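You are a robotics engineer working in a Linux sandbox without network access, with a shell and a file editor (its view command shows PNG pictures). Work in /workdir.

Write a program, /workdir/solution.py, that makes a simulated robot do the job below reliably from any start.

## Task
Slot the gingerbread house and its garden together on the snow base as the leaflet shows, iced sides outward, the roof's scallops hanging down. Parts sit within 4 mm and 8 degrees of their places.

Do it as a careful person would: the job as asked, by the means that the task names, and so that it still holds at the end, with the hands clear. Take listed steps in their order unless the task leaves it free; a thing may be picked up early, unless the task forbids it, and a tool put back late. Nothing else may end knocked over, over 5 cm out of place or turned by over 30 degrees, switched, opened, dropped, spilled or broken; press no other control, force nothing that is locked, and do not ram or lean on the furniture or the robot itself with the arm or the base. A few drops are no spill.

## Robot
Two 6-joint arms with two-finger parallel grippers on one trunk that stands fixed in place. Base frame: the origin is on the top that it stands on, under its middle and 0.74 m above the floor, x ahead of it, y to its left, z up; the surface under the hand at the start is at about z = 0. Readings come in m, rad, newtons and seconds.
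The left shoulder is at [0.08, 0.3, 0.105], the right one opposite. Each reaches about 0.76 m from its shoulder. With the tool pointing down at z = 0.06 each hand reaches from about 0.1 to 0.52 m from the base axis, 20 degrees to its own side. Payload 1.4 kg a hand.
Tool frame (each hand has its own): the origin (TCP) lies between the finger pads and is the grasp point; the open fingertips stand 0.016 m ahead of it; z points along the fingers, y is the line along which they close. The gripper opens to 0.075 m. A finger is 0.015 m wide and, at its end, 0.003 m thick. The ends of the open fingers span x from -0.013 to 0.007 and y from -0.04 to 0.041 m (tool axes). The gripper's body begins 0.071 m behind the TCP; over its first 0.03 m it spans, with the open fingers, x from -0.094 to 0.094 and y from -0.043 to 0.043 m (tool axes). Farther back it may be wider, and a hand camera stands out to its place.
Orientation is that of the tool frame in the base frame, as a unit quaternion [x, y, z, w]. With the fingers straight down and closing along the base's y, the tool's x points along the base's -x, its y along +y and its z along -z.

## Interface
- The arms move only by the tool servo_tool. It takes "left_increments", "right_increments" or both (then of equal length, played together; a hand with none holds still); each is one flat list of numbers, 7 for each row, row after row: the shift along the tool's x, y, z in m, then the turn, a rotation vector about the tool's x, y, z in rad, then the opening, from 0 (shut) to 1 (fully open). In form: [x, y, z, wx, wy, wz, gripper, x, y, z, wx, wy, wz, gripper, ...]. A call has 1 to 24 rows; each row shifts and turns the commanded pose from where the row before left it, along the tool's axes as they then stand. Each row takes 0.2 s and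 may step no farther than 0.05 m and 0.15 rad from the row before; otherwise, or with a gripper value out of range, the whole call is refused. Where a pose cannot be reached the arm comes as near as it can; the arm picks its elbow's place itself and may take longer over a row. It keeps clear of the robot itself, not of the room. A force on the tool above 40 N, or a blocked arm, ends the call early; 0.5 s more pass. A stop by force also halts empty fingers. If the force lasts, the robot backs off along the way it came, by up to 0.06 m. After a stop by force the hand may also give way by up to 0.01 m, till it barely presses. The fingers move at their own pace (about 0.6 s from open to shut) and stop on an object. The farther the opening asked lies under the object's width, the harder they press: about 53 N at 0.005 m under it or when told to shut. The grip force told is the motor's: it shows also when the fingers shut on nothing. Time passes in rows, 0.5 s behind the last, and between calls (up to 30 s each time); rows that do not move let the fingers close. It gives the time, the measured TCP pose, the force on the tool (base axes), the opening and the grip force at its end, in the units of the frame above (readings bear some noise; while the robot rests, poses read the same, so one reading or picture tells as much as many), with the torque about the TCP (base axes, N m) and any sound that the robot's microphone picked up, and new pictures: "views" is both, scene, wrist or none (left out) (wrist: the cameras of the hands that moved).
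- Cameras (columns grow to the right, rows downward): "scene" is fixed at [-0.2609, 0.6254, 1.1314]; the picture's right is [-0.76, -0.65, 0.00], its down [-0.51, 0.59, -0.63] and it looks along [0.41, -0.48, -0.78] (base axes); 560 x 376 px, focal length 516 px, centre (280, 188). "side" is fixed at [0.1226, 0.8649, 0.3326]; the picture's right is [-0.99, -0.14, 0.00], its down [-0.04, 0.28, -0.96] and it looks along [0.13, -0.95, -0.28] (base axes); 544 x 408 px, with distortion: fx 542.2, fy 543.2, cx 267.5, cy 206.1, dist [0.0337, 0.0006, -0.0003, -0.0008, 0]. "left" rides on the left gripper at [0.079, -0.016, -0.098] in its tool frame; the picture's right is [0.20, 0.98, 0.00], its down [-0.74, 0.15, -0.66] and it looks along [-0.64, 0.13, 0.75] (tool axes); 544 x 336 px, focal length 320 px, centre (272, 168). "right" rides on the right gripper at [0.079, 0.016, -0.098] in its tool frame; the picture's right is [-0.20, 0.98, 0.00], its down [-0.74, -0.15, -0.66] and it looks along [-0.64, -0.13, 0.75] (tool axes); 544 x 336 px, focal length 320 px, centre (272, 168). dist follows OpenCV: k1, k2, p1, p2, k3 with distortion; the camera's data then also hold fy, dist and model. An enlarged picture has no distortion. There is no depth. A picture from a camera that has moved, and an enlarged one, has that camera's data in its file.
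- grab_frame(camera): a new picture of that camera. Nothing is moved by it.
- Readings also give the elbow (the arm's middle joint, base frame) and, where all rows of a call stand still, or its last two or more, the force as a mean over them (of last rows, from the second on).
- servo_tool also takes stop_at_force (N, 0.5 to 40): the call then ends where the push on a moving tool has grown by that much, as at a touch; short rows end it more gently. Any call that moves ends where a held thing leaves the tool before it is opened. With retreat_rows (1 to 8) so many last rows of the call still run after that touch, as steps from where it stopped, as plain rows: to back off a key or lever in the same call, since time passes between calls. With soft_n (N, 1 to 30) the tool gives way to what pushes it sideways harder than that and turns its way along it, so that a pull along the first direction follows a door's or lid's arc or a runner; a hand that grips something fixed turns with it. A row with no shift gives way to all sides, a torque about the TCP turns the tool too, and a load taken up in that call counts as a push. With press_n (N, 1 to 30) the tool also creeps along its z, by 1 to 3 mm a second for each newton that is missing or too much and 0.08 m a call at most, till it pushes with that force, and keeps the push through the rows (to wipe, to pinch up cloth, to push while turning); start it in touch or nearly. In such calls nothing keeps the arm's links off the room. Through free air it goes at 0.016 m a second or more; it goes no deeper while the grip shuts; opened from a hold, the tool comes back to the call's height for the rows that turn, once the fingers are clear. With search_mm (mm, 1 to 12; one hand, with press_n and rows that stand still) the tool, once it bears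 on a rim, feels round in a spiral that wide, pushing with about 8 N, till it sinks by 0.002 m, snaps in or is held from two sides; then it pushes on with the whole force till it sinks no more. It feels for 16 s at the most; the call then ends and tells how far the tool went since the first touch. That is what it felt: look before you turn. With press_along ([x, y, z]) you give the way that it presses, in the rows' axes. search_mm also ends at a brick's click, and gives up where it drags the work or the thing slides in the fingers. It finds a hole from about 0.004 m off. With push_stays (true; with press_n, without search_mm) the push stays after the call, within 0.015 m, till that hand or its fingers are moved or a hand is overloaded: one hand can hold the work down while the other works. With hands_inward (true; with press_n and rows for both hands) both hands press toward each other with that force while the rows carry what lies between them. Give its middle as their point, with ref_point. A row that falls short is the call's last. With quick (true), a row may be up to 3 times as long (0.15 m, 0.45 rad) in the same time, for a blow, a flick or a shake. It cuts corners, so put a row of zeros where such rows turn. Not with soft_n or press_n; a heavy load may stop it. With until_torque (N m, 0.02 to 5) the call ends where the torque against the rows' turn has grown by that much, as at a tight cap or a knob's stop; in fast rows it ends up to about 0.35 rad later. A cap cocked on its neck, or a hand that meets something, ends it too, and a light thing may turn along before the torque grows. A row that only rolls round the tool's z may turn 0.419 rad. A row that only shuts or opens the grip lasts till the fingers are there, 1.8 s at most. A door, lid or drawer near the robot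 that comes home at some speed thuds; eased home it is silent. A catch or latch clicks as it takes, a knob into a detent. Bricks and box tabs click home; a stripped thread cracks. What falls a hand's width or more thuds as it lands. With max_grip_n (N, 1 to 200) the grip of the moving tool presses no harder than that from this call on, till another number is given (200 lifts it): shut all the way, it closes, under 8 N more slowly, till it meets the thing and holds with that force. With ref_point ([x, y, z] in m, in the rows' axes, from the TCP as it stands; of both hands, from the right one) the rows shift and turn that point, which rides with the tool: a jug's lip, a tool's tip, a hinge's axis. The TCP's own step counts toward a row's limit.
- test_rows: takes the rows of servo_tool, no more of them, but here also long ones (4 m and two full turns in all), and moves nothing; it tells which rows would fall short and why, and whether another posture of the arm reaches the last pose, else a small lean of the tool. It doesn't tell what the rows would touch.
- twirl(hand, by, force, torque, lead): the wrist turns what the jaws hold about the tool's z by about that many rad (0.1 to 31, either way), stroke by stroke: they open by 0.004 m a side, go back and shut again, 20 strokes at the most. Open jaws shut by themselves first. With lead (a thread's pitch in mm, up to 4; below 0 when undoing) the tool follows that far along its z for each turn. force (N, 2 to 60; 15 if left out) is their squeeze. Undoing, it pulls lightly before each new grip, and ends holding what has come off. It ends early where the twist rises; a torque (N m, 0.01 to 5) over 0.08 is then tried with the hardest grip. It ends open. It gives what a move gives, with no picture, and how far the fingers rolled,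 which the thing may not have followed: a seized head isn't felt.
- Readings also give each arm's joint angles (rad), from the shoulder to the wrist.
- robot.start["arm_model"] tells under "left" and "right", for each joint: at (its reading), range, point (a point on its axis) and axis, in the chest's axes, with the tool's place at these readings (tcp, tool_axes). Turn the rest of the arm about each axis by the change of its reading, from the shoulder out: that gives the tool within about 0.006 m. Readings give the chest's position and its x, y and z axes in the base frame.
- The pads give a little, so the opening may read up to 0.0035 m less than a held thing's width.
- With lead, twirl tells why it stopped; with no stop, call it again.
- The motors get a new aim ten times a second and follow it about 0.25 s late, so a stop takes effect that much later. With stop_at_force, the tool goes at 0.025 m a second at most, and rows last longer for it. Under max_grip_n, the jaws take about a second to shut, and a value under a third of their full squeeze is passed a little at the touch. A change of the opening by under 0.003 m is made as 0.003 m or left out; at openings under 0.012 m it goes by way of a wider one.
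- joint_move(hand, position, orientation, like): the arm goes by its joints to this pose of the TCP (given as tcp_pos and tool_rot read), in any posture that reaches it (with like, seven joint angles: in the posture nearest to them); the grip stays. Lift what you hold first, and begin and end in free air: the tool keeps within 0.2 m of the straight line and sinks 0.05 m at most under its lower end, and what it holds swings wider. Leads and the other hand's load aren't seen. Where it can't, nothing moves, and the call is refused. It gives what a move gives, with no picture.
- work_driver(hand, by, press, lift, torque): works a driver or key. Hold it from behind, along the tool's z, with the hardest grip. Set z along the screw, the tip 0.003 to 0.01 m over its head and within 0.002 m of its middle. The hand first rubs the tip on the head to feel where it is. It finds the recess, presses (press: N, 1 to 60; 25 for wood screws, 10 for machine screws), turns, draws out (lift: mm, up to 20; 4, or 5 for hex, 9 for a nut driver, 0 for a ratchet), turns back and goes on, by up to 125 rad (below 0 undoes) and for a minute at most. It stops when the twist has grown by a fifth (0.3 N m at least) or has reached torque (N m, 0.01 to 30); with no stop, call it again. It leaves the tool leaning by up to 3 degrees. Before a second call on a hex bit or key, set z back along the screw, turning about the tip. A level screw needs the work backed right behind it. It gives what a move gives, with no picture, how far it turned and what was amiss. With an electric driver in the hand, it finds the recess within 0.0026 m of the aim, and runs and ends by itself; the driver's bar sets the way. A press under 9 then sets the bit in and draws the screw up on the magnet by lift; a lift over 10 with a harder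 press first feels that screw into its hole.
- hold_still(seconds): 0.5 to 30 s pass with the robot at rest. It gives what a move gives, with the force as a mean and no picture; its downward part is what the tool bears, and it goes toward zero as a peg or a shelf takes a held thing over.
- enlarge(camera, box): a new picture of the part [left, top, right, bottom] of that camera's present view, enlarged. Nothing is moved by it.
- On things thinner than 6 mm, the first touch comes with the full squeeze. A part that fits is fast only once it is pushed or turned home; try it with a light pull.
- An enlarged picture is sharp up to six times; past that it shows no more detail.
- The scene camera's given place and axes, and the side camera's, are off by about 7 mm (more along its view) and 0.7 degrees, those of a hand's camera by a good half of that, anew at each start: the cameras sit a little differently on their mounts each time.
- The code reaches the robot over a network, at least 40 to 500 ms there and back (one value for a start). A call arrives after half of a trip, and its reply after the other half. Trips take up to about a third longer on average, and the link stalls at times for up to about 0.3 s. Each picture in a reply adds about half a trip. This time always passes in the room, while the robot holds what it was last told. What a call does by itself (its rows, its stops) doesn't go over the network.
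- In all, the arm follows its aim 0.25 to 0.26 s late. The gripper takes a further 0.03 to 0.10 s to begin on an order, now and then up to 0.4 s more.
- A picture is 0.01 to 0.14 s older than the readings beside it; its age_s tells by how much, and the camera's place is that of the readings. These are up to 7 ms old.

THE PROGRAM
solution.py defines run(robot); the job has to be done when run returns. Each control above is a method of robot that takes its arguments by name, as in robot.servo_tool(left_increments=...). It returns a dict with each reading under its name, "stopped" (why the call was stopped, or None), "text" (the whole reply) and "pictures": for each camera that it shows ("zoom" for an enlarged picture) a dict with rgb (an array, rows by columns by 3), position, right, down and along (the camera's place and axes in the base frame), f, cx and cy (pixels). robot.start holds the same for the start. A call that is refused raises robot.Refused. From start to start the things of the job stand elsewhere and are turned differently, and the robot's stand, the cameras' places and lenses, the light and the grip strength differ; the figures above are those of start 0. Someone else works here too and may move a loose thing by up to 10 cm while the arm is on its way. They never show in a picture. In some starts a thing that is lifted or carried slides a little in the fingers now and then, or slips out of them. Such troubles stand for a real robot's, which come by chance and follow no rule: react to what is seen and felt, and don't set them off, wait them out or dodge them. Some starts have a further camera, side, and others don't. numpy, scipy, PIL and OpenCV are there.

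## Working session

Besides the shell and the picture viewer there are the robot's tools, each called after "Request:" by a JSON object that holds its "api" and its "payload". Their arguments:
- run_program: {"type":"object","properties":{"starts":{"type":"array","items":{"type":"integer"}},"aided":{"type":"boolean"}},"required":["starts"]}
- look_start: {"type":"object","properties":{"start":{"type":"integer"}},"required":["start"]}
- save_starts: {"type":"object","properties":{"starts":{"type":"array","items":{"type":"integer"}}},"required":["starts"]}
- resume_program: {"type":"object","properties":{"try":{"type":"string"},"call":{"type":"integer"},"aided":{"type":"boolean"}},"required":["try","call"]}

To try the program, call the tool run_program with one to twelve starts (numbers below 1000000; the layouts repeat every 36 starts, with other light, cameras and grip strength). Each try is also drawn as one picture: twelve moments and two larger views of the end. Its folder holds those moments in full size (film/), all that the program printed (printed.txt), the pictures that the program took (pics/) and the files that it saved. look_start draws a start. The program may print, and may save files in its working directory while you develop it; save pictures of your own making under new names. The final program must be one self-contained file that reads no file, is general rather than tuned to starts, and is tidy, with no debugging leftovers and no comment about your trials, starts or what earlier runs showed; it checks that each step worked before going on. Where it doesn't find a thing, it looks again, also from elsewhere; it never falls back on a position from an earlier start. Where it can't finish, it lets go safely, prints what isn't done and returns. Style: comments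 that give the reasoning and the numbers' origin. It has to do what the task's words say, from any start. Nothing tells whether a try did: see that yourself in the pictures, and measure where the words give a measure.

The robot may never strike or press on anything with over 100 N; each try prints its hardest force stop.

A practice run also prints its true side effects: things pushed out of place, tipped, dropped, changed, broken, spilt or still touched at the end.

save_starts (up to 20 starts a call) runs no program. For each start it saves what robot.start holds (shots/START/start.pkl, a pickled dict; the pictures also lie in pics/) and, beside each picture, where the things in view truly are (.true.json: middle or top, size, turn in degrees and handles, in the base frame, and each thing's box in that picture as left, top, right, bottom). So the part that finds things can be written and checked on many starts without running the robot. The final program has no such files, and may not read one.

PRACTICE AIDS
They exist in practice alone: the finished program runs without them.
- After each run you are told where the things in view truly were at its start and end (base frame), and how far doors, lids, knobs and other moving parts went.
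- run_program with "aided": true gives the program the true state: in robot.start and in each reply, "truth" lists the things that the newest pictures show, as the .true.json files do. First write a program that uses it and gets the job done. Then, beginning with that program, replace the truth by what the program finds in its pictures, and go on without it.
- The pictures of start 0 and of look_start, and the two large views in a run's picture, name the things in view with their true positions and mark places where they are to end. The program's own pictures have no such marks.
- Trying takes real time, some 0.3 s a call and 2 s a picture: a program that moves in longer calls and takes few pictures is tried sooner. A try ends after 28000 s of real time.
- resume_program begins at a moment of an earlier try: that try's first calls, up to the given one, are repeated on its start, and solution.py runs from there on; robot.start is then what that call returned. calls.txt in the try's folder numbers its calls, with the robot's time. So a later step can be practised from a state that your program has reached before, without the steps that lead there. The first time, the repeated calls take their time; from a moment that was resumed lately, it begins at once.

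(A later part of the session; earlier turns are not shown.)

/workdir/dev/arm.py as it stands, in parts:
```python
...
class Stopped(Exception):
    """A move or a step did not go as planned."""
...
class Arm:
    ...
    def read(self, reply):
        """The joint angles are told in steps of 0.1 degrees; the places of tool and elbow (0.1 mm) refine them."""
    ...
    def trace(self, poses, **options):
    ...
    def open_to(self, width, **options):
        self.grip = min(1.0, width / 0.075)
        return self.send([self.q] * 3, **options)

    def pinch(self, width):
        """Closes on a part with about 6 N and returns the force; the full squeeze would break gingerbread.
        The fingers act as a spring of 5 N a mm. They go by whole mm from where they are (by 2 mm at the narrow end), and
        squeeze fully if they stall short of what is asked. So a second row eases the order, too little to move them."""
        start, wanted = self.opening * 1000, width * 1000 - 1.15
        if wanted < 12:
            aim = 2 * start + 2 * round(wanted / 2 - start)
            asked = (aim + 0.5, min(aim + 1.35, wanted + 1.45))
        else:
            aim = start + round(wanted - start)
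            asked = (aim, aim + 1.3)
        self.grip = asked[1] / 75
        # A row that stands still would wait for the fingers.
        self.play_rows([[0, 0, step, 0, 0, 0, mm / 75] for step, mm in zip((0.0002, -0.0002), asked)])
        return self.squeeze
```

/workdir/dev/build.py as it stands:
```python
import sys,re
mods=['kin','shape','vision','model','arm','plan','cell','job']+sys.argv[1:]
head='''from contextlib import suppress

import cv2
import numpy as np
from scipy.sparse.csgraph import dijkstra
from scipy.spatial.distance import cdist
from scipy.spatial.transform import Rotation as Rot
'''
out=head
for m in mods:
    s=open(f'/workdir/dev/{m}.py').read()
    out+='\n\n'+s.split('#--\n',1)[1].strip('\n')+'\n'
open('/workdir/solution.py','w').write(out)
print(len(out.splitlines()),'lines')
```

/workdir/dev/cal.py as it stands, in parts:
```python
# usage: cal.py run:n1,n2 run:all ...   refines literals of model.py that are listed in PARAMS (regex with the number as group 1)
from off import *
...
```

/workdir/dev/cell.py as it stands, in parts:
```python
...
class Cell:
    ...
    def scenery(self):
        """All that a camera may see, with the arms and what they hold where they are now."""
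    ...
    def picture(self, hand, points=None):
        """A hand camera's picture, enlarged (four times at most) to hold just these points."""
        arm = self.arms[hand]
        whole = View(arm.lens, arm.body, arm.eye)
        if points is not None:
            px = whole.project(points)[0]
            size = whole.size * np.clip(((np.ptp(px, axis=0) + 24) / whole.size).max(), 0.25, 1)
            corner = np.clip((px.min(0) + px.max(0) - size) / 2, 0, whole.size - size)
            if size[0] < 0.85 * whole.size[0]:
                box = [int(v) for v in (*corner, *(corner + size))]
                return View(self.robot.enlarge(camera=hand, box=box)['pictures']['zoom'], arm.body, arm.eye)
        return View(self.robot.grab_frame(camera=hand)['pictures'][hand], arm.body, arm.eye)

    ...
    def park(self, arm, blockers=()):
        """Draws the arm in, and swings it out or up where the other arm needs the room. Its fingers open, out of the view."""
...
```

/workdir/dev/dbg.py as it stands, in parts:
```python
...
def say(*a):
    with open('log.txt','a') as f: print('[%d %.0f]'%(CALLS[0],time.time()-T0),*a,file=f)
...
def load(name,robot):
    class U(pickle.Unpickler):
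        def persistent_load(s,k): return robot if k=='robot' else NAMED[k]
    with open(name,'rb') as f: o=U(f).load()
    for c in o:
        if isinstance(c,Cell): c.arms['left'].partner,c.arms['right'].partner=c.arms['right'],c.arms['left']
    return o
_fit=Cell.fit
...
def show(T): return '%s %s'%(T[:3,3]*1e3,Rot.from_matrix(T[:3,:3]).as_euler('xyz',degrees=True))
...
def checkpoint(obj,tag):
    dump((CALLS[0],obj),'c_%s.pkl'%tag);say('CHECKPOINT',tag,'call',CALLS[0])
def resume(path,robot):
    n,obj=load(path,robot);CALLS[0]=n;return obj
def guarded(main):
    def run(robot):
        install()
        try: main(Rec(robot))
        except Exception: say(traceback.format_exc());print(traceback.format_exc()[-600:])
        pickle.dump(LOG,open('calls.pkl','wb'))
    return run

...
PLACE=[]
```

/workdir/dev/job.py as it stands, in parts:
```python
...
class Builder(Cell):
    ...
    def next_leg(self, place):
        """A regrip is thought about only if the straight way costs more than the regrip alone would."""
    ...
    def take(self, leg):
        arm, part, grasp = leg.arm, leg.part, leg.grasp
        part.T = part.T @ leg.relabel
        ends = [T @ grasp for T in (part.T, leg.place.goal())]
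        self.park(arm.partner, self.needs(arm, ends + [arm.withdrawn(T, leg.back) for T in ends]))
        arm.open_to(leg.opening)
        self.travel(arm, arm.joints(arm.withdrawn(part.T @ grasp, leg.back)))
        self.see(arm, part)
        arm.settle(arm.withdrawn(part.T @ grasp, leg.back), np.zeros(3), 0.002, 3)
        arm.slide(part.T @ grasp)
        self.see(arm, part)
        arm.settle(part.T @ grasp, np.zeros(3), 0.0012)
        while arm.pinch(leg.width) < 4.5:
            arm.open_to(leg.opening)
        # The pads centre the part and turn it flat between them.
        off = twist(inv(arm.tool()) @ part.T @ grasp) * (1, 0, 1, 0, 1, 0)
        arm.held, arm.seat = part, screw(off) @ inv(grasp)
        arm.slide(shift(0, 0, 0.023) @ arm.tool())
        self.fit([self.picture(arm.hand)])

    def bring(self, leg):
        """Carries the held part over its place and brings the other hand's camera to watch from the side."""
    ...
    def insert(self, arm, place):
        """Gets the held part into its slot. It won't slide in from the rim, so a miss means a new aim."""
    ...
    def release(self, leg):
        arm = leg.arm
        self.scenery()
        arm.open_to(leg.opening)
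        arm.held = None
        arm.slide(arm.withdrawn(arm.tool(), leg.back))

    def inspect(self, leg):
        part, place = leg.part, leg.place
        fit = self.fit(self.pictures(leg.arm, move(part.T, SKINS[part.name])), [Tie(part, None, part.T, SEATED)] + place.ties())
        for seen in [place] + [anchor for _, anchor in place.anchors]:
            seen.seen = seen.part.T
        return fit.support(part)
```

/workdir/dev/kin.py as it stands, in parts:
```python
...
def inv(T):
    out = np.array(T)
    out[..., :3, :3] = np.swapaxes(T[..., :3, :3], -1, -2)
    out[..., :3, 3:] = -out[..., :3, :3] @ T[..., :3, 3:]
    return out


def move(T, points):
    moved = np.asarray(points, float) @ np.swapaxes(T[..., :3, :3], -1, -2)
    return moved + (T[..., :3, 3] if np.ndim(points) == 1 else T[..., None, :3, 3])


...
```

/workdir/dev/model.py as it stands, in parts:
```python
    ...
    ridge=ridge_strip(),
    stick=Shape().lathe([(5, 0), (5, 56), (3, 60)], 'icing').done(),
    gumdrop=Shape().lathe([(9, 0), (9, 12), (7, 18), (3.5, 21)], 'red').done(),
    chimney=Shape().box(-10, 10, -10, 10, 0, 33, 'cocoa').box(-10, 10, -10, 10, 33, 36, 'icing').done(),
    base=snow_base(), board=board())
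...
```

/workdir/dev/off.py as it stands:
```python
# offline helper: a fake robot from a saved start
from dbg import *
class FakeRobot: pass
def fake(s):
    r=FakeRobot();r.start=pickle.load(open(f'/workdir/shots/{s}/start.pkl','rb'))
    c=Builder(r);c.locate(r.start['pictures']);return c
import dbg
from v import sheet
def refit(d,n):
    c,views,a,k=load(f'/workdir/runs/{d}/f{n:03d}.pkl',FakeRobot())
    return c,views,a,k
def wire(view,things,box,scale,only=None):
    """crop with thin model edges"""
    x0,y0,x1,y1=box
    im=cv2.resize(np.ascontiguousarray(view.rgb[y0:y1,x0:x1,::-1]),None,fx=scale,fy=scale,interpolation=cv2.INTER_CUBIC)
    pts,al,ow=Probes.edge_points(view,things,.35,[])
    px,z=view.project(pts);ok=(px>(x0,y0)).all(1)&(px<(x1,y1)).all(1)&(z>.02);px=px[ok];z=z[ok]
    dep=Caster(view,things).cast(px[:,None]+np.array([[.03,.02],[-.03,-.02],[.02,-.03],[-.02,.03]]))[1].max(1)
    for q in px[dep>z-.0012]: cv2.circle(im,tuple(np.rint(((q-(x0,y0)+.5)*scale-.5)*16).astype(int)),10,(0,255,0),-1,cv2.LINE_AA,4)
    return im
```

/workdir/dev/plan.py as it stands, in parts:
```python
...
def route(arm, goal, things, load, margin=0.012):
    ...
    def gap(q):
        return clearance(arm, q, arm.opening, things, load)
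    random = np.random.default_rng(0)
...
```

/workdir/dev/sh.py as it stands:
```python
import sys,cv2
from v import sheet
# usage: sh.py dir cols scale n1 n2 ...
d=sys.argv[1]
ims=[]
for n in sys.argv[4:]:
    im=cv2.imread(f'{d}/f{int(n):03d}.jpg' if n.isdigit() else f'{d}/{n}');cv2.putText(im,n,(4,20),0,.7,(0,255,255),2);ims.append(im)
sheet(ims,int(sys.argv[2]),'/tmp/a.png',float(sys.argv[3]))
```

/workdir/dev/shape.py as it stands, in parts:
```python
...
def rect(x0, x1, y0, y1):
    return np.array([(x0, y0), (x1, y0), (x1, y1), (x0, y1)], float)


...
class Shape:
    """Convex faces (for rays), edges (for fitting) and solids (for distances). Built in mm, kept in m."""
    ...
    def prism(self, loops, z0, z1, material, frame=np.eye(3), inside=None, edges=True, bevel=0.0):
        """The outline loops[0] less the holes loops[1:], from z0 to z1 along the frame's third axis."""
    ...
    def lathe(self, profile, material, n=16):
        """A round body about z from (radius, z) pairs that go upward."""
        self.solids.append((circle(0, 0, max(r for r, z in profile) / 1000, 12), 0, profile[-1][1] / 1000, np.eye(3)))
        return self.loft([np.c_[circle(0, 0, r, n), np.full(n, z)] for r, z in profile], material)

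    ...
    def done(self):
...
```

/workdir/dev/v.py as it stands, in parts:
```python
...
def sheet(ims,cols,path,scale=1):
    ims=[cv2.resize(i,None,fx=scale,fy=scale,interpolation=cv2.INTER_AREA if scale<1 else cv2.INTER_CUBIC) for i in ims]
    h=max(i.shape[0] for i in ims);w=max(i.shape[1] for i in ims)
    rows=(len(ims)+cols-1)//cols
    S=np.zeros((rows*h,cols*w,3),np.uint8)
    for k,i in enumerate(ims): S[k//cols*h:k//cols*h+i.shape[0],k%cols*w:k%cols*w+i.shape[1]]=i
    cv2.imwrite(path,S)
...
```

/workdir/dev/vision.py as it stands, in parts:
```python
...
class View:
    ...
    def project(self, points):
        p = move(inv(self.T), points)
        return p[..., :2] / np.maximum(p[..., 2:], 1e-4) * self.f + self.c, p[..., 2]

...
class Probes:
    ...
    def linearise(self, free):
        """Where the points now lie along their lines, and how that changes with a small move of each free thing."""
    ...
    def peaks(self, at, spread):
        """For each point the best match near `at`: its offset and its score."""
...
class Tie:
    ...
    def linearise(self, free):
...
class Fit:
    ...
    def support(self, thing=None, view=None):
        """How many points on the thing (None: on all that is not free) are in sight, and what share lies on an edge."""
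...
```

Request:
{"api": "resume_program", "payload": {"try": "041_start4", "call": 457}}

```text
start 4: the program ran to its end; ended at 750 s after 0 calls; force stops 0; side effects: none; picture: runs/042_start4/film.png
truly, at the start (base frame, m): gingerbread side wall middle [0.24, 0.25, 0.047], turned -90.0 degrees; gingerbread side wall middle [0.31, 0.25, 0.047], turned -90.0 degrees; gingerbread door gable middle [0.4, -0.2, 0.071], turned -90.0 degrees; gingerbread window gable middle [0.475, -0.2, 0.071], turned -90.0 degrees; gingerbread roof panel middle [0.39, 0.25, 0.045], turned -90.0 degrees; gingerbread roof panel middle [0.465, 0.25, 0.045], turned -90.0 degrees; gingerbread ridge strip middle [0.3, 0.392, 0.026], turned -90.0 degrees; gingerbread chimney middle [0.276, -0.197, 0.027], turned 73.0 degrees; gumdrop middle [0.372, -0.219, 0.02], turned -154.0 degrees; peppermint stick middle [0.385, -0.345, 0.042], turned -90.0 degrees; gingerbread fence middle [0.24, -0.155, 0.03], turned -90.0 degrees; gumdrop middle [0.291, -0.29, 0.02], turned -116.0 degrees; peppermint stick middle [0.455, -0.345, 0.042], turned -90.0 degrees; gingerbread fence middle [0.24, -0.245, 0.03], turned -90.0 degrees; gingerbread fir tree middle [0.32, -0.155, 0.05], turned -90.0 degrees; gingerbread man middle [0.32, -0.24, 0.047], turned -90.0 degrees
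truly, at the end (base frame, m): gingerbread side wall middle [0.395, -0.021, 0.052], turned 0.0 degrees; gingerbread side wall middle [0.394, 0.069, 0.052], turned -180.0 degrees; gingerbread door gable middle [0.343, 0.024, 0.086], turned -89.0 degrees; gingerbread window gable middle [0.447, 0.024, 0.086], turned 91.0 degrees; gingerbread roof panel middle [0.394, 0.065, 0.106], turned 180.0 degrees; gingerbread roof panel middle [0.396, -0.017, 0.106], turned 0.0 degrees; gingerbread ridge strip middle [0.395, 0.024, 0.14], turned -90.0 degrees; gingerbread chimney middle [0.276, -0.197, 0.027], turned 73.0 degrees; gumdrop middle [0.372, -0.219, 0.02], turned -154.0 degrees; gingerbread fence middle [0.24, -0.155, 0.03], turned -90.0 degrees; gumdrop middle [0.291, -0.29, 0.02], turned -117.0 degrees; peppermint stick middle [0.455, -0.345, 0.042], turned -90.0 degrees; gingerbread fence middle [0.24, -0.245, 0.03], turned -90.0 degrees; gingerbread fir tree middle [0.32, -0.155, 0.05], turned -90.0 degrees; gingerbread man middle [0.32, -0.24, 0.047], turned -90.0 degrees; snow base middle [0.35, 0.025, 0.018], turned -90.0 degrees
Traceback (most recent call last):
  File "solution.py", line 1633, in run
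    try: main(Rec(robot))
         ~~~~^^^^^^^^^^^^
  File "solution.py", line 1660, in main
    b.park(L)
    ~~~~~~^^^
  File "solution.py", line 1296, in park
    self.travel(arm, home, 0.02)
    ~~~~~~~~~~~^^^^^^^^^^^^^^^^^
  File "solution.py", line 1280, in travel
    raise NoWay('no free way')
<run_path>.NoWay: no free way
```

```bash
cd /workdir/dev; sed -i 's/return clearance(arm, q, arm.opening, things, load)$/return clearance(arm, q, arm.opening, things, load, margin + 0.001)/' plan.py; grep -n "margin + 0.001" plan.py; python3 build.py dbg x
```

```text
63:        return clearance(arm, q, arm.opening, things, load, margin + 0.001)
1667 lines
```

Request:
{"api": "resume_program", "payload": {"try": "041_start4", "call": 457}}

```text
start 4: the program ran to its end; ended at 823 s after 44 calls; force stops 0; side effects: none; picture: runs/043_start4/film.png
truly, at the start (base frame, m): gingerbread side wall middle [0.24, 0.25, 0.047], turned -90.0 degrees; gingerbread side wall middle [0.31, 0.25, 0.047], turned -90.0 degrees; gingerbread door gable middle [0.4, -0.2, 0.071], turned -90.0 degrees; gingerbread window gable middle [0.475, -0.2, 0.071], turned -90.0 degrees; gingerbread roof panel middle [0.39, 0.25, 0.045], turned -90.0 degrees; gingerbread roof panel middle [0.465, 0.25, 0.045], turned -90.0 degrees; gingerbread ridge strip middle [0.3, 0.392, 0.026], turned -90.0 degrees; gingerbread chimney middle [0.276, -0.197, 0.027], turned 73.0 degrees; gumdrop middle [0.372, -0.219, 0.02], turned -154.0 degrees; peppermint stick middle [0.385, -0.345, 0.042], turned -90.0 degrees; gingerbread fence middle [0.24, -0.155, 0.03], turned -90.0 degrees; gumdrop middle [0.291, -0.29, 0.02], turned -116.0 degrees; peppermint stick middle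 [0.455, -0.345, 0.042], turned -90.0 degrees; gingerbread fence middle [0.24, -0.245, 0.03], turned -90.0 degrees; gingerbread fir tree middle [0.32, -0.155, 0.05], turned -90.0 degrees; gingerbread man middle [0.32, -0.24, 0.047], turned -90.0 degrees
truly, at the end (base frame, m): gingerbread side wall middle [0.395, -0.021, 0.052], turned 0.0 degrees; gingerbread side wall middle [0.394, 0.069, 0.052], turned -180.0 degrees; gingerbread door gable middle [0.343, 0.024, 0.086], turned -89.0 degrees; gingerbread window gable middle [0.447, 0.024, 0.086], turned 91.0 degrees; gingerbread roof panel middle [0.394, 0.065, 0.106], turned 180.0 degrees; gingerbread roof panel middle [0.396, -0.017, 0.106], turned 0.0 degrees; gingerbread ridge strip middle [0.395, 0.024, 0.14], turned -90.0 degrees; peppermint stick middle [0.385, -0.345, 0.042], turned -90.0 degrees; gingerbread fence middle [0.24, -0.155, 0.03], turned -90.0 degrees; gumdrop middle [0.291, -0.29, 0.02], turned -117.0 degrees; peppermint stick middle [0.455, -0.345, 0.042], turned -90.0 degrees; snow base middle [0.35, 0.025, 0.018], turned -90.0 degrees; blue pastry board middle [0.355, 0.025, 0.014], turned -90.0 degrees; gingerbread house leaflet middle [0.617, 0.038, 0.133], turned -88.0 degrees
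```

```bash
cd /workdir/dev; grep "^      " ../runs/043_start4/log.txt | cut -c7-110; cat > /tmp/t2.py <<'E'
import sys;sys.path.insert(0,'/workdir/dev')
from off import *
ims=[]
for n in range(2,19,2):
    c,views,a,k=refit('043_start4',n);f=dbg._fit(c,views,*a,**k);part=a[0][0].thing;v=views[0]
    px=v.project(move(part.T,part.shape.corners))[0];m=px.mean(0).astype(int);h=int(np.ptp(px,axis=0).max()/2+25)
    box=(max(m[0]-h,0),max(m[1]-h,0),m[0]+h,m[1]+h)
    im=wire(v,c.scenery(),box,3);ims.append(cv2.resize(im,(380,int(380*im.shape[0]/im.shape[1]))))
sheet(ims,3,'/tmp/a.png',1)
E
python3 /tmp/t2.py
```

```text
gumdrop 225 0.32 at [ 291.1 -290.2    9. ] [ 0.  -0.   1.9] sd [ 0.1  0.4  0.2  1.   1.  34.9]
gumdrop 175 0.25 at [ 290.6 -290.7    9. ] [-0.   0.   1.1] sd [ 0.1  0.1  0.2  1.   1.  35.9]
chimney 475 0.43 at [ 276.2 -196.5    8.9] [ 0.   0.  73.9] sd [0.7 0.1 0.2 0.9 1.  4.2]
chimney 240 0.47 at [ 275.4 -196.4    8.9] [ 0.   0.  73.1] sd [0.1 0.1 0.2 1.  1.  3.7]
stick 200 0.64 at [ 384.6 -344.9   12.1] [ 0.   0.  -0.6] sd [ 0.9  0.1  0.1  1.   1.  48.5]
stick 209 0.42 at [ 385.8 -344.6   12.1] [ 0.  -0.  -1.4] sd [ 0.9  1.1  0.2  1.   1.  47.1]
stick 282 0.39 at [ 385.3 -346.5   12.2] [ 0.  -0.  -0.5] sd [ 0.1  0.2  0.2  1.   0.9 38.4]Traceback (most recent call last):
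  File "/tmp/t2.py", line 5, in <module>
    c,views,a,k=refit('043_start4',n);f=dbg._fit(c,views,*a,**k);part=a[0][0].thing;v=views[0]
                ~~~~~^^^^^^^^^^^^^^^^
  File "/workdir/dev/off.py", line 10, in refit
    c,views,a,k=load(f'/workdir/runs/{d}/f{n:03d}.pkl',FakeRobot())
                ~~~~^^^^^^^^^^^^^^^^^^^^^^^^^^^^^^^^^^^^^^^^^^^^^^^
  File "/workdir/dev/dbg.py", line 45, in load
    with open(name,'rb') as f: o=U(f).load()
         ~~~~^^^^^^^^^^^
FileNotFoundError: [Errno 2] No such file or directory: '/workdir/runs/043_start4/f016.pkl'
```

View /tmp/a.png

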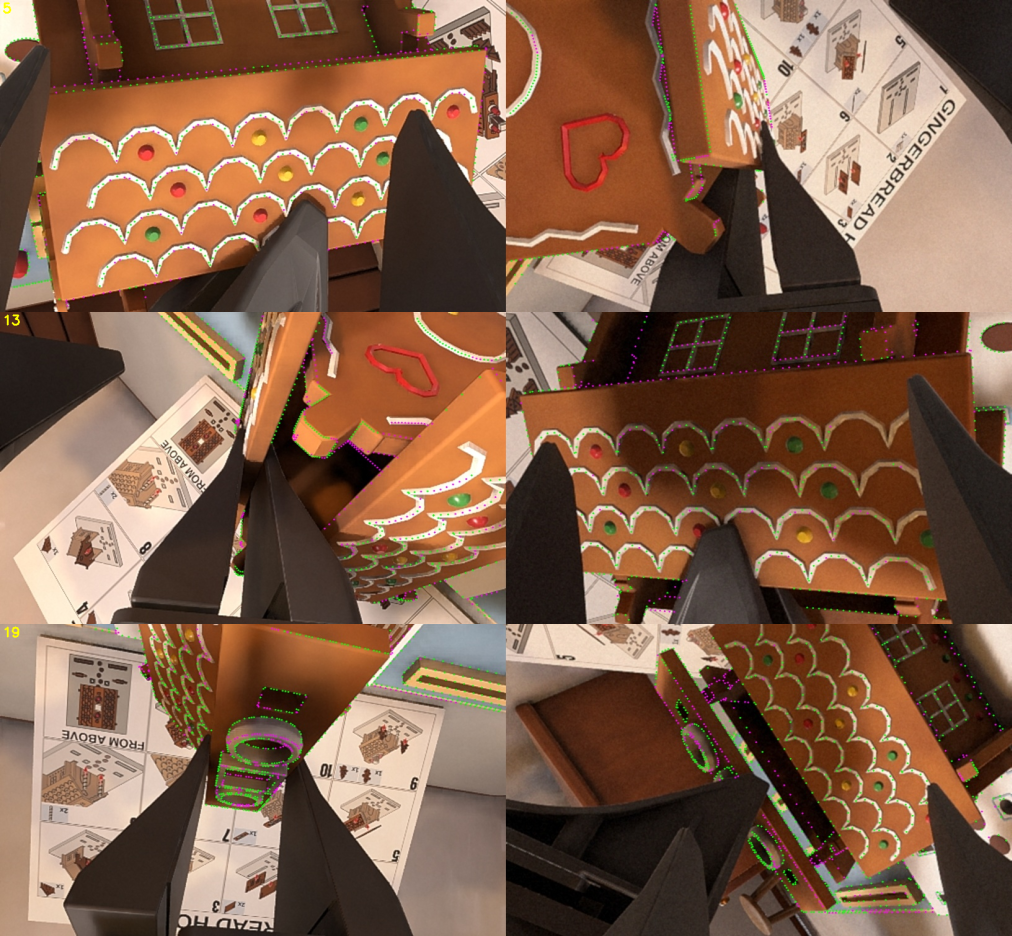

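```bash
cd /workdir/dev; sed -i 's/range(2,19,2)/range(2,15,2)/; s/sheet(ims,3/sheet(ims,4/' /tmp/t2.py; python3 /tmp/t2.py
```

```text
(no output)
```

View /tmp/a.png

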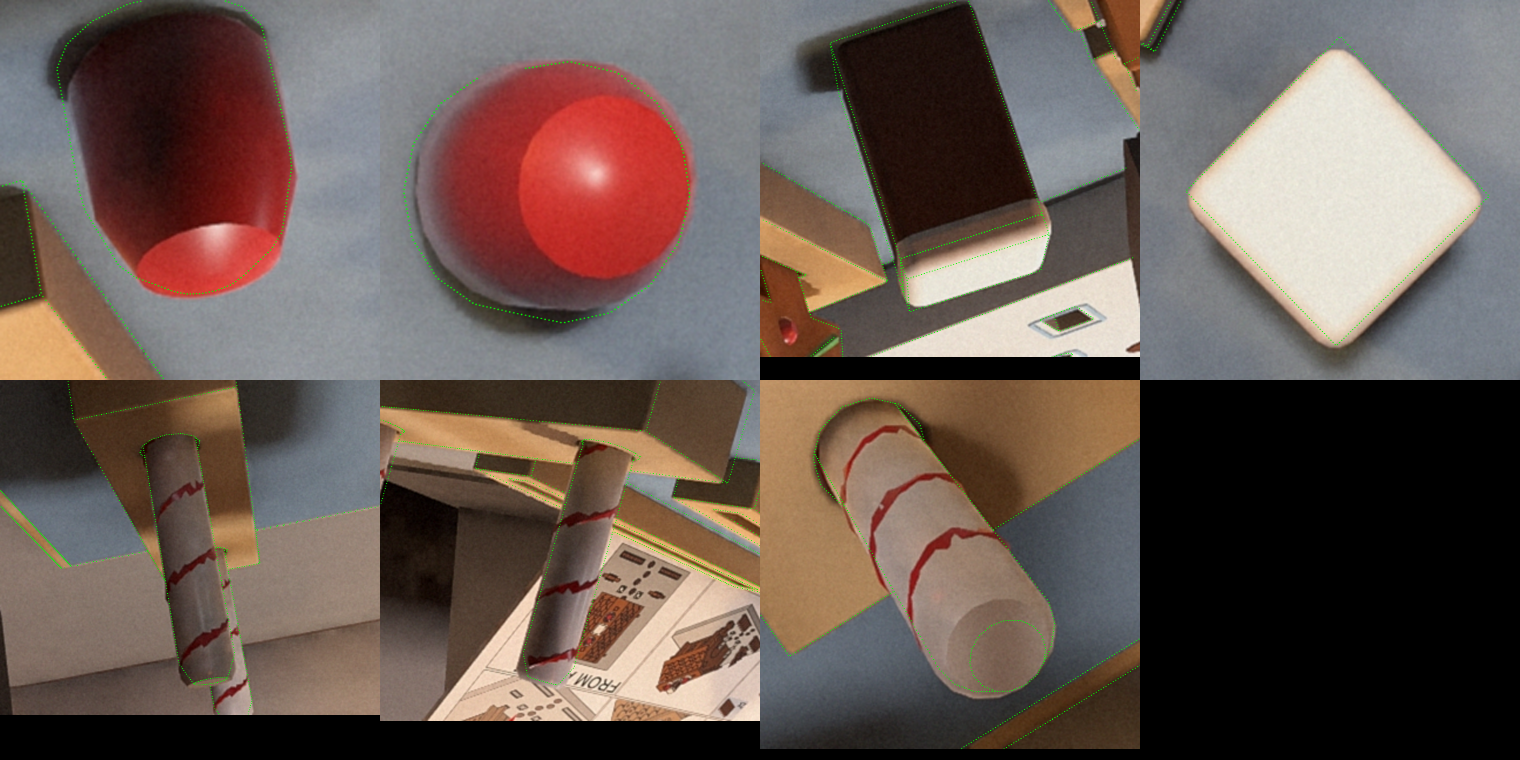

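```bash
cd /workdir/dev; python3 - <<'E'
import json,glob
for s in (0,4,11):
    for f in glob.glob(f'/workdir/shots/{s}/pics/*scene*.true.json'):
        d=json.load(open(f))
        for t in (d if isinstance(d,list) else d.get('things',d)):
            if any(k in str(t) for k in('gumdrop','chimney','stick')): print(s,t)
E
cat > /tmp/t2.py <<'E'
import sys;sys.path.insert(0,'/workdir/dev')
from off import *
def trial(ns,shape,draw=False):
    tot=0;ims=[];T=None
    data=[refit('043_start4',n) for n in ns]
    for c,views,a,k in data:
        part=a[0][0].thing;part.shape=shape
        f=dbg._fit(c,views,*a,**k);p=f.probes[0];at_=p.linearise([])[0];found,score=p.peaks(at_,1.0)
        mine=np.array([t is part for t in p.things])[p.owner]
        tot+=(score**2/(1+((found-at_)/1.)**2))[mine].mean()
        if draw:
            v=views[0];px=v.project(move(part.T,part.shape.corners))[0];m=px.mean(0).astype(int);h=int(np.ptp(px,axis=0).max()/2+25)
            im=wire(v,c.scenery(),(max(m[0]-h,0),max(m[1]-h,0),m[0]+h,m[1]+h),3);ims.append(cv2.resize(im,(380,int(380*im.shape[0]/im.shape[1]))));print(show(part.T),f.support(part))
    return ims if draw else tot/len(ns)
def opt(ns,mk,x,steps):
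    x=list(x);best=trial(ns,mk(*x))
    for rnd in range(2):
        for i,s in enumerate(steps):
            for d in (s,-s):
                while True:
                    y=list(x);y[i]+=d;v=trial(ns,mk(*y))
                    if v>best+1e-3: best,x=v,y
                    else: break
    print(np.round(x,2),best);return trial(ns,mk(*x),True)
ims=opt((2,4),lambda r0,z0,r,z1,r1,h:Shape().lathe([(r0,0),(r,z0),(r,z1),(r1,h)],'red').done(),(7.5,1.5,9,13,5.5,21),(.5,.5,.25,1,.25,.5))
ims+=opt((10,12,14),lambda r,z1,r1,h:Shape().lathe([(r,0),(r,z1),(r1,h)],'icing').done(),(5,58,3.8,60),(.2,.5,.25,.5))
ims+=opt((6,8),lambda a,z1,a1,h,b:Shape().prism([rect(-a,a,-a,a)],0,z1,'cocoa',bevel=.45).prism([rect(-a1,a1,-a1,a1)],z1,h,'icing',bevel=b).done(),(10,32,10,36,.6),(.2,.5,.2,.5,.2))
sheet(ims,4,'/tmp/a.png',1)
E
time python3 /tmp/t2.py
```

```text
0 {'name': 'gingerbread chimney', 'centre': [0.29, -0.421, 0.01], 'size': [0.02, 0.02, 0.036], 'yaw': -2.0, 'tilt': 90, 'foot_top_z': [0.0, 0.02], 'box': [362, 114, 375, 127]}
0 {'name': 'gumdrop', 'centre': [0.371, -0.233, 0.02], 'size': [0.018, 0.018, 0.021], 'yaw': -55.0, 'tilt': 0, 'foot_top_z': [0.009, 0.03], 'box': [307, 135, 313, 143]}
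0 {'name': 'peppermint stick', 'centre': [0.385, -0.345, 0.042], 'size': [0.01, 0.01, 0.06], 'yaw': -90.0, 'tilt': 0, 'foot_top_z': [0.012, 0.072], 'box': [328, 103, 332, 116]}
0 {'name': 'gumdrop', 'centre': [0.486, -0.354, 0.02], 'size': [0.018, 0.018, 0.021], 'yaw': -74.0, 'tilt': 0, 'foot_top_z': [0.009, 0.03]}
0 {'name': 'peppermint stick', 'centre': [0.455, -0.345, 0.042], 'size': [0.01, 0.01, 0.06], 'yaw': -90.0, 'tilt': 0, 'foot_top_z': [0.012, 0.072], 'box': [311, 93, 314, 106]}
4 {'name': 'gingerbread chimney', 'centre': [0.276, -0.197, 0.027], 'size': [0.02, 0.02, 0.036], 'yaw': 73.0, 'tilt': 0, 'foot_top_z': [0.009, 0.045], 'box': [362, 166, 374, 183]}
4 {'name': 'gumdrop', 'centre': [0.372, -0.219, 0.02], 'size': [0.018, 0.018, 0.021], 'yaw': -154.0, 'tilt': 0, 'foot_top_z': [0.009, 0.03], 'box': [338, 156, 344, 165]}
4 {'name': 'peppermint stick', 'centre': [0.385, -0.345, 0.042], 'size': [0.01, 0.01, 0.06], 'yaw': -90.0, 'tilt': 0, 'foot_top_z': [0.012, 0.072], 'box': [361, 124, 366, 139]}
4 {'name': 'gumdrop', 'centre': [0.291, -0.29, 0.02], 'size': [0.018, 0.018, 0.021], 'yaw': -116.0, 'tilt': 0, 'foot_top_z': [0.009, 0.03], 'box': [378, 156, 385, 165]}
4 {'name': 'peppermint stick', 'centre': [0.455, -0.345, 0.042], 'size': [0.01, 0.01, 0.06], 'yaw': -90.0, 'tilt': 0, 'foot_top_z': [0.012, 0.072], 'box': [341, 122, 345, 132]}
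11 {'name': 'gingerbread chimney', 'centre': [0.405, -0.424, 0.01], 'size': [0.02, 0.02, 0.036], 'yaw': 173.0, 'tilt': 90, 'foot_top_z': [0.0, 0.02], 'box': [403, 133, 419, 143]}
11 {'name': 'gumdrop', 'centre': [0.486, -0.404, 0.011], 'size': [0.018, 0.018, 0.021], 'yaw': -45.0, 'tilt': 0, 'foot_top_z': [0.0, 0.021], 'box': [393, 114, 399, 122]}
11 {'name': 'peppermint stick', 'centre': [0.385, -0.345, 0.042], 'size': [0.01, 0.01, 0.06], 'yaw': -90.0, 'tilt': 0, 'foot_top_z': [0.012, 0.072], 'box': [386, 129, 395, 142]}
11 {'name': 'gumdrop', 'centre': [0.271, -0.27, 0.02], 'size': [0.018, 0.018, 0.021], 'yaw': 141.0, 'tilt': 0, 'foot_top_z': [0.009, 0.03], 'box': [366, 174, 374, 182]}
11 {'name': 'peppermint stick', 'centre': [0.455, -0.345, 0.042], 'size': [0.01, 0.01, 0.06], 'yaw': -90.0, 'tilt': 0, 'foot_top_z': [0.012, 0.072], 'box': [379, 110, 388, 124]}
[ 6.5  1.5  8.5 14.   6.  22. ] 0.2986227647239787
[ 290.1 -294.4    8.8] [-0.  -0.   1.4] (285, 0.22807017543859648)
[ 290.2 -290.5    8.9] [0.  0.  1.8] (312, 0.32051282051282054)
[ 5.2 58.5  4.  60. ] 0.3994439737936239
[ 387.1 -345.1   12. ] [-0.   0.   1.1] (195, 0.5743589743589743)
[ 386.3 -343.7   12.1] [ 0.  -0.   1.3] (215, 0.16744186046511628)
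[ 385.  -345.3   12.1] [ 0.  -0.  -0.7] (213, 0.6384976525821596)
[10.  31.5 10.4 36.   0.4] 0.5575622174041089
[ 275.5 -200.7    9. ] [ 0.  -0.  75.2] (480, 0.38333333333333336)
[ 275.7 -196.9    9. ] [ 0.   0.  73.2] (253, 0.5098814229249012)
real	1m15.208s
user	2m27.855s
sys	0m0.518s
```

View /tmp/a.png

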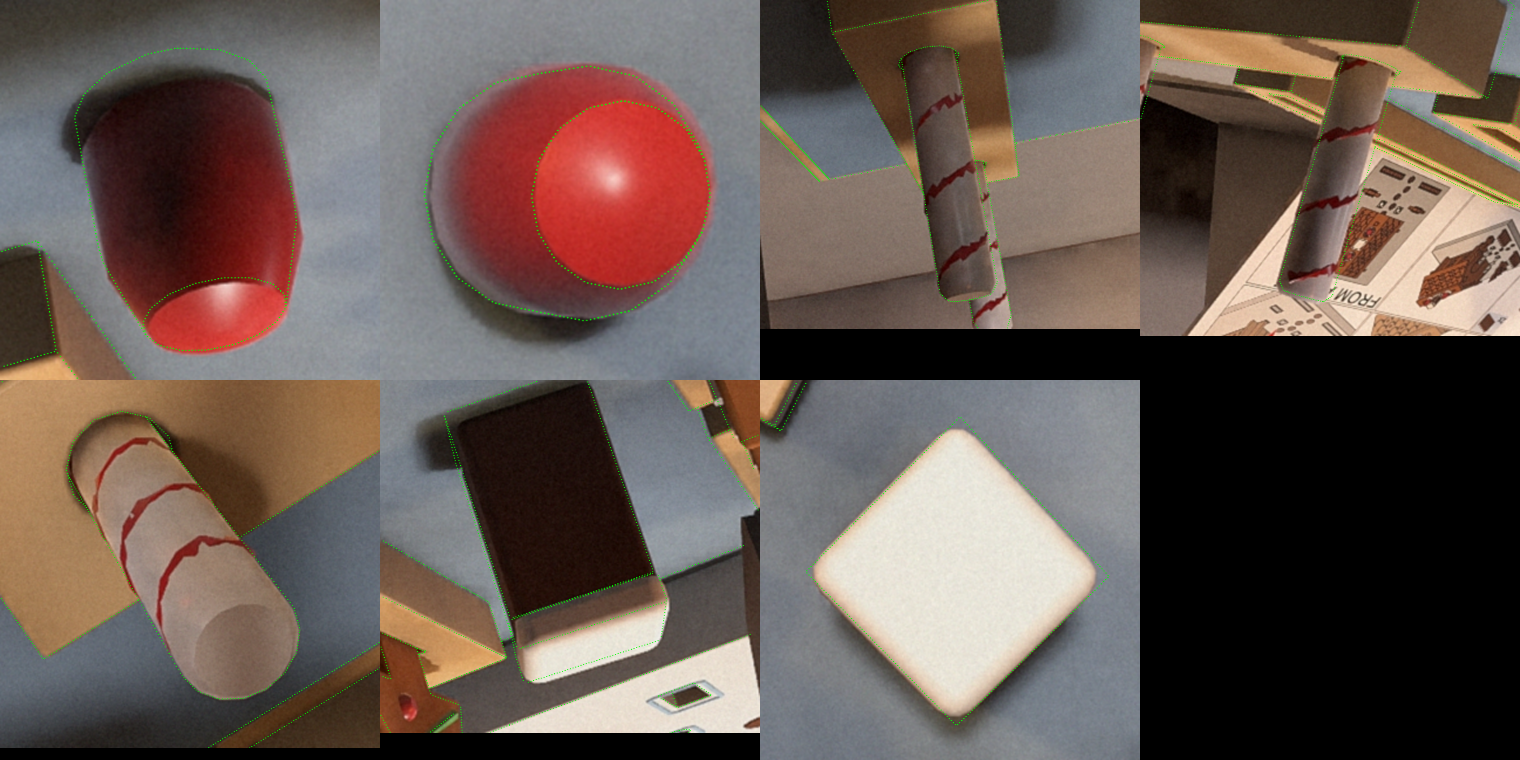

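```bash
cd /workdir/dev; python3 - <<'E'
s=open('model.py').read()
s=s.replace("lathe([(5, 0), (5, 56), (3, 60)]","lathe([(3.8, 0), (5, 1.3), (5, 58.7), (3.8, 60)]").replace("lathe([(9, 0), (9, 12), (7, 18), (3.5, 21)]","lathe([(7.5, 0), (8.9, 1.5), (8.9, 13.5), (6, 21)]")
s=s.replace("chimney=Shape().box(-10, 10, -10, 10, 0, 33, 'cocoa').box(-10, 10, -10, 10, 33, 36, 'icing').done(),",
"chimney=Shape().prism([rect(-9.9, 9.9, -9.9, 9.9)], 0, 31.7, 'cocoa').prism([rect(-9.9, 9.9, -9.9, 9.9)], 31.7, 36, 'icing', bevel=0.45).done(),")
open('model.py','w').write(s)
s=open('cell.py').read()
s=s.replace('''        """A hand camera's picture, enlarged (four times at most) to hold just these points."""''','''        """A hand camera's picture, enlarged to hold just these points, but to no less than the model's 0.33 mm a pixel."""''')
s=s.replace('''            px = whole.project(points)[0]
            size = whole.size * np.clip(((np.ptp(px, axis=0) + 24) / whole.size).max(), 0.25, 1)
''','''            px, depth = whole.project(points)
            size = whole.size * min(1, max(*((np.ptp(px, axis=0) + 24) / whole.size), 0.00033 * whole.f / depth.mean()))
''')
open('cell.py','w').write(s)
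s=open('arm.py').read()
s=s.replace('''    def pinch(self, width):
        """Closes on a part with about 6 N and returns the force;''','''    def pinch(self, width):
        """Closes to about this width and returns the force;''').replace("start, wanted = self.opening * 1000, width * 1000 - 1.15","start, wanted = self.opening * 1000, width * 1000")
open('arm.py','w').write(s)
s=open('job.py').read()
s=s.replace('''        while arm.pinch(leg.width) < 4.5:
            arm.open_to(leg.opening)
''','''        # Gingerbread gets 4 to 10 N. A gumdrop, which dents from 7 N on, gets 1.5 to 5.5 N.
        squeeze, least = (0.00065, 1.5) if part.name == 'gumdrop' else (0.00115, 4)
        for _ in range(4):
            if arm.pinch(leg.width - squeeze) > least:
                break
            arm.open_to(leg.opening)
        else:
            raise Stopped('the fingers close on nothing')
''')
open('job.py','w').write(s)
E
cat > x.py <<'E'
from dbg import *
#--
def main(robot):
    trace(Builder,'take','bring','hover','aim','look','release','inspect','lower');trace(Arm,'dip','pinch')
    b,=resume('/workdir/runs/041_start4/c_9_done.pkl',robot)
    n=9
    for p in b.places: p.seen=p.part.T if p.part else None
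    for goal in b.places:
      while goal.part is None:
        leg=b.next_leg(goal);pl,arm,part=leg.place,leg.arm,leg.part;PLACE[:]=[pl];n+=1
        say('LEG',n,goal.name,'->',pl.name,show(pl.T),arm.hand,leg.c,show(leg.grasp))
        b.take(leg);b.bring(leg);pl.part=part
        checkpoint((b,leg),'%d_over'%n)
        b.insert(arm,pl)
        b.release(leg);b.inspect(leg);say('RESULT',pl.name,show(inv(pl.T)@part.T))
        checkpoint((b,),'%d_done'%n)
    for a in b.arms.values(): b.park(a)
run=guarded(main)
E
python3 build.py dbg x
```

```text
1678 lines
```

Request:
{"api": "resume_program", "payload": {"try": "041_start4", "call": 457}}

```text
start 4: the program ran to its end; ended at 784 s after 19 calls; force stops 0; side effects: none; picture: runs/044_start4/film.png
truly, at the start (base frame, m): gingerbread side wall middle [0.24, 0.25, 0.047], turned -90.0 degrees; gingerbread side wall middle [0.31, 0.25, 0.047], turned -90.0 degrees; gingerbread door gable middle [0.4, -0.2, 0.071], turned -90.0 degrees; gingerbread window gable middle [0.475, -0.2, 0.071], turned -90.0 degrees; gingerbread roof panel middle [0.39, 0.25, 0.045], turned -90.0 degrees; gingerbread roof panel middle [0.465, 0.25, 0.045], turned -90.0 degrees; gingerbread ridge strip middle [0.3, 0.392, 0.026], turned -90.0 degrees; gingerbread chimney middle [0.276, -0.197, 0.027], turned 73.0 degrees; gumdrop middle [0.372, -0.219, 0.02], turned -154.0 degrees; peppermint stick middle [0.385, -0.345, 0.042], turned -90.0 degrees; gingerbread fence middle [0.24, -0.155, 0.03], turned -90.0 degrees; gumdrop middle [0.291, -0.29, 0.02], turned -116.0 degrees; peppermint stick middle [0.455, -0.345, 0.042], turned -90.0 degrees; gingerbread fence middle [0.24, -0.245, 0.03], turned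 -90.0 degrees; gingerbread fir tree middle [0.32, -0.155, 0.05], turned -90.0 degrees; gingerbread man middle [0.32, -0.24, 0.047], turned -90.0 degrees
truly, at the end (base frame, m): gingerbread side wall middle [0.395, -0.021, 0.052], turned 0.0 degrees; gingerbread side wall middle [0.394, 0.069, 0.052], turned -180.0 degrees; gingerbread door gable middle [0.343, 0.024, 0.086], turned -89.0 degrees; gingerbread window gable middle [0.447, 0.024, 0.086], turned 91.0 degrees; gingerbread roof panel middle [0.394, 0.065, 0.106], turned 180.0 degrees; gingerbread roof panel middle [0.396, -0.017, 0.106], turned 0.0 degrees; gingerbread ridge strip middle [0.395, 0.024, 0.14], turned -90.0 degrees; gingerbread chimney middle [0.276, -0.197, 0.027], turned 73.0 degrees; gumdrop middle [0.372, -0.219, 0.02], turned -154.0 degrees; peppermint stick middle [0.385, -0.345, 0.042], turned -90.0 degrees; gingerbread fence middle [0.24, -0.155, 0.03], turned -90.0 degrees; gumdrop middle [0.291, -0.291, 0.02], turned -117.0 degrees; peppermint stick middle [0.455, -0.345, 0.042], turned -90.0 degrees; gingerbread fence middle [0.24, -0.245, 0.03], turned -90.0 degrees; gingerbread fir tree middle [0.32, -0.155, 0.05], turned -90.0 degrees; gingerbread man middle [0.32, -0.24, 0.047], turned -90.0 degrees
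Traceback (most recent call last):
  File "solution.py", line 1639, in run
    try: main(Rec(robot))
         ~~~~^^^^^^^^^^^^
  File "solution.py", line 1672, in main
    b.take(leg);b.bring(leg);pl.part=part
    ~~~~~~^^^^^
  File "solution.py", line 1648, in g
    c=CALLS[0];r=f(self,*a,**k)
                 ~^^^^^^^^^^^^^
  File "solution.py", line 1483, in take
    raise Stopped('the fingers close on nothing')
<run_path>.Stopped: the fingers close on nothing
```

```bash
cd /workdir; grep -v "^  File\|^    [a-z~]" runs/044_start4/log.txt | cut -c1-150; cd dev; python3 sh.py ../runs/044_start4 2 0.8 1 2
```

```text
[457 1] LEG 10 back gumdrop -> back gumdrop [426.   25.  141.3] [0. 0. 0.] right 164 [-5.6 -3.2 23.3] [ 180.   30. -150.]
[463 16] fit 1 0.1s | right f320 443 0.63 d[ 0.7 -0.3  0.7  0.   2.8  1.6]
      gumdrop 70 0.36 at [ 291.1 -290.7    9. ] [ 0.  -0.1 15. ] sd [ 0.5  0.4  0.3  5.  26.6 12. ]
[466 20] fit 2 0.2s | right f320 420 0.63 d[-0.  -0.6  0.6  0.5  0.3  0.3]
      gumdrop 79 0.27 at [ 290.8 -290.3    9. ] [-0.   0.2 15. ] sd [ 0.6  0.4  0.3  5.  26.7 12. ]
[469 23]   > pinch (1) right tcp [ 286.1 -296.    31.4] [-179.9   29.8 -135.2] open 16.9 F0.9 0.9
[471 26]   > pinch (1) right tcp [ 286.  -296.1   31.3] [-180.    29.7 -135.2] open 16.9 F0.1 0.1
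[473 29]   > pinch (1) right tcp [ 286.  -296.1   31.4] [-179.9   29.7 -135.2] open 17.2 F0.4 0.4
[475 32]   > pinch (1) right tcp [ 286.1 -296.1   31.4] [-179.9   29.8 -135.2] open 17.2 F0.4 0.4
[476 34] Traceback (most recent call last):
         ~~~~^^^^^^^^^^^^
                 ~^^^^^^^^^^^^^
<run_path>.Stopped: the fingers close on nothing
```

View /tmp/a.png

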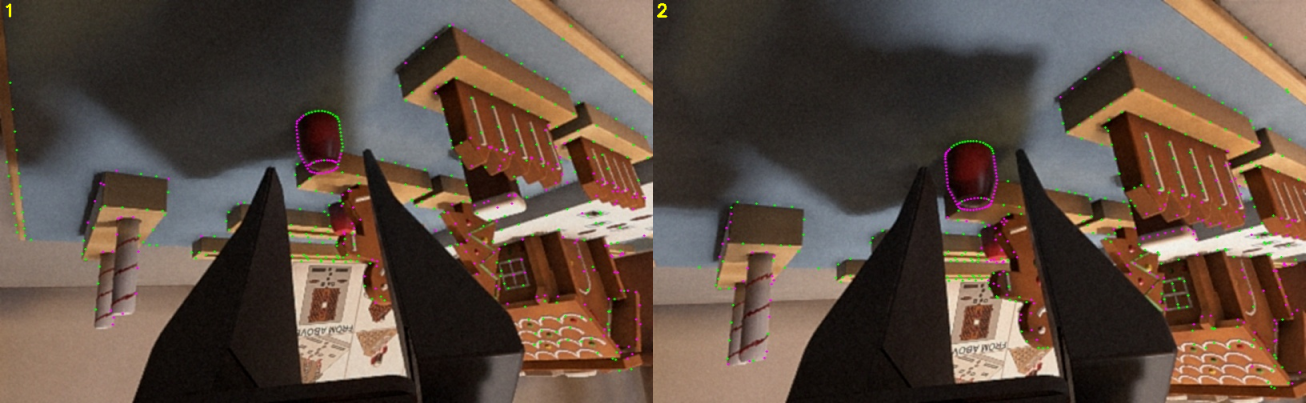

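```bash
cd /workdir/dev; python3 - <<'E'
s=open('job.py').read()
s=s.replace('''        # Gingerbread gets 4 to 10 N. A gumdrop, which dents from 7 N on, gets 1.5 to 5.5 N.
        squeeze, least = (0.00065, 1.5) if part.name == 'gumdrop' else (0.00115, 4)
        for _ in range(4):
            if arm.pinch(leg.width - squeeze) > least:
''','''        # Gingerbread gets 4 to 10 N. A gumdrop, which dents from 7 N on and tapers, is felt for in small steps.
        squeezes, least = (np.arange(1, 3.6, 0.5), 1.8) if part.name == 'gumdrop' else ([1.15] * 4, 4)
        for squeeze in squeezes:
            if arm.pinch(leg.width - squeeze / 1000) > least:
''')
open('job.py','w').write(s)
E
python3 build.py dbg x
```

```text
1678 lines
```

Request:
{"api": "resume_program", "payload": {"try": "041_start4", "call": 457}}

```text
start 4: the program ran to its end; ended at 990 s after 148 calls; force stops 0; side effects: gb stick0 is still touched; picture: runs/045_start4/film.png
truly, at the start (base frame, m): gingerbread side wall middle [0.24, 0.25, 0.047], turned -90.0 degrees; gingerbread side wall middle [0.31, 0.25, 0.047], turned -90.0 degrees; gingerbread door gable middle [0.4, -0.2, 0.071], turned -90.0 degrees; gingerbread window gable middle [0.475, -0.2, 0.071], turned -90.0 degrees; gingerbread roof panel middle [0.39, 0.25, 0.045], turned -90.0 degrees; gingerbread roof panel middle [0.465, 0.25, 0.045], turned -90.0 degrees; gingerbread ridge strip middle [0.3, 0.392, 0.026], turned -90.0 degrees; gingerbread chimney middle [0.276, -0.197, 0.027], turned 73.0 degrees; gumdrop middle [0.372, -0.219, 0.02], turned -154.0 degrees; peppermint stick middle [0.385, -0.345, 0.042], turned -90.0 degrees; gingerbread fence middle [0.24, -0.155, 0.03], turned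 -90.0 degrees; gumdrop middle [0.291, -0.29, 0.02], turned -116.0 degrees; peppermint stick middle [0.455, -0.345, 0.042], turned -90.0 degrees; gingerbread fence middle [0.24, -0.245, 0.03], turned -90.0 degrees; gingerbread fir tree middle [0.32, -0.155, 0.05], turned -90.0 degrees; gingerbread man middle [0.32, -0.24, 0.047], turned -90.0 degrees
truly, at the end (base frame, m): gingerbread side wall middle [0.395, -0.02, 0.052], turned 0.0 degrees; gingerbread side wall middle [0.394, 0.07, 0.052], turned -180.0 degrees; gingerbread door gable middle [0.343, 0.024, 0.086], turned -89.0 degrees; gingerbread window gable middle [0.447, 0.025, 0.086], turned 91.0 degrees; gingerbread roof panel middle [0.394, 0.065, 0.106], turned -179.0 degrees; gingerbread roof panel middle [0.395, -0.016, 0.106], turned 1.0 degrees; gingerbread ridge strip middle [0.394, 0.025, 0.14], turned -89.0 degrees; gingerbread chimney middle [0.394, 0.025, 0.159], turned 91.0 degrees; gumdrop middle [0.364, 0.024, 0.152], turned -122.0 degrees; peppermint stick middle [0.382, -0.344, 0.065], turned -90.0 degrees; gingerbread fence middle [0.24, -0.155, 0.03], turned -90.0 degrees; gumdrop middle [0.425, 0.025, 0.152], turned -133.0 degrees; peppermint stick middle [0.455, -0.345, 0.042], turned -90.0 degrees; gingerbread fence middle [0.24, -0.245, 0.03], turned -90.0 degrees; gingerbread man middle [0.32, -0.24, 0.047], turned -90.0 degrees; snow base middle [0.35, 0.025, 0.018], turned -90.0 degrees
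ecent call last):
  File "solution.py", line 1639, in run
    try: main(Rec(robot))
         ~~~~^^^^^^^^^^^^
  File "solution.py", line 1672, in main
    b.take(leg);b.bring(leg);pl.part=part
                ~~~~~~~^^^^^
  File "solution.py", line 1648, in g
    c=CALLS[0];r=f(self,*a,**k)
                 ~^^^^^^^^^^^^^
  File "solution.py", line 1495, in bring
    self.travel(arm, arm.joints(shift(0, 0, place.rise) @ tool))
    ~~~~~~~~~~~^^^^^^^^^^^^^^^^^^^^^^^^^^^^^^^^^^^^^^^^^^^^^^^^^
  File "solution.py", line 1280, in travel
    raise NoWay('no free way')
<run_path>.NoWay: no free way
```

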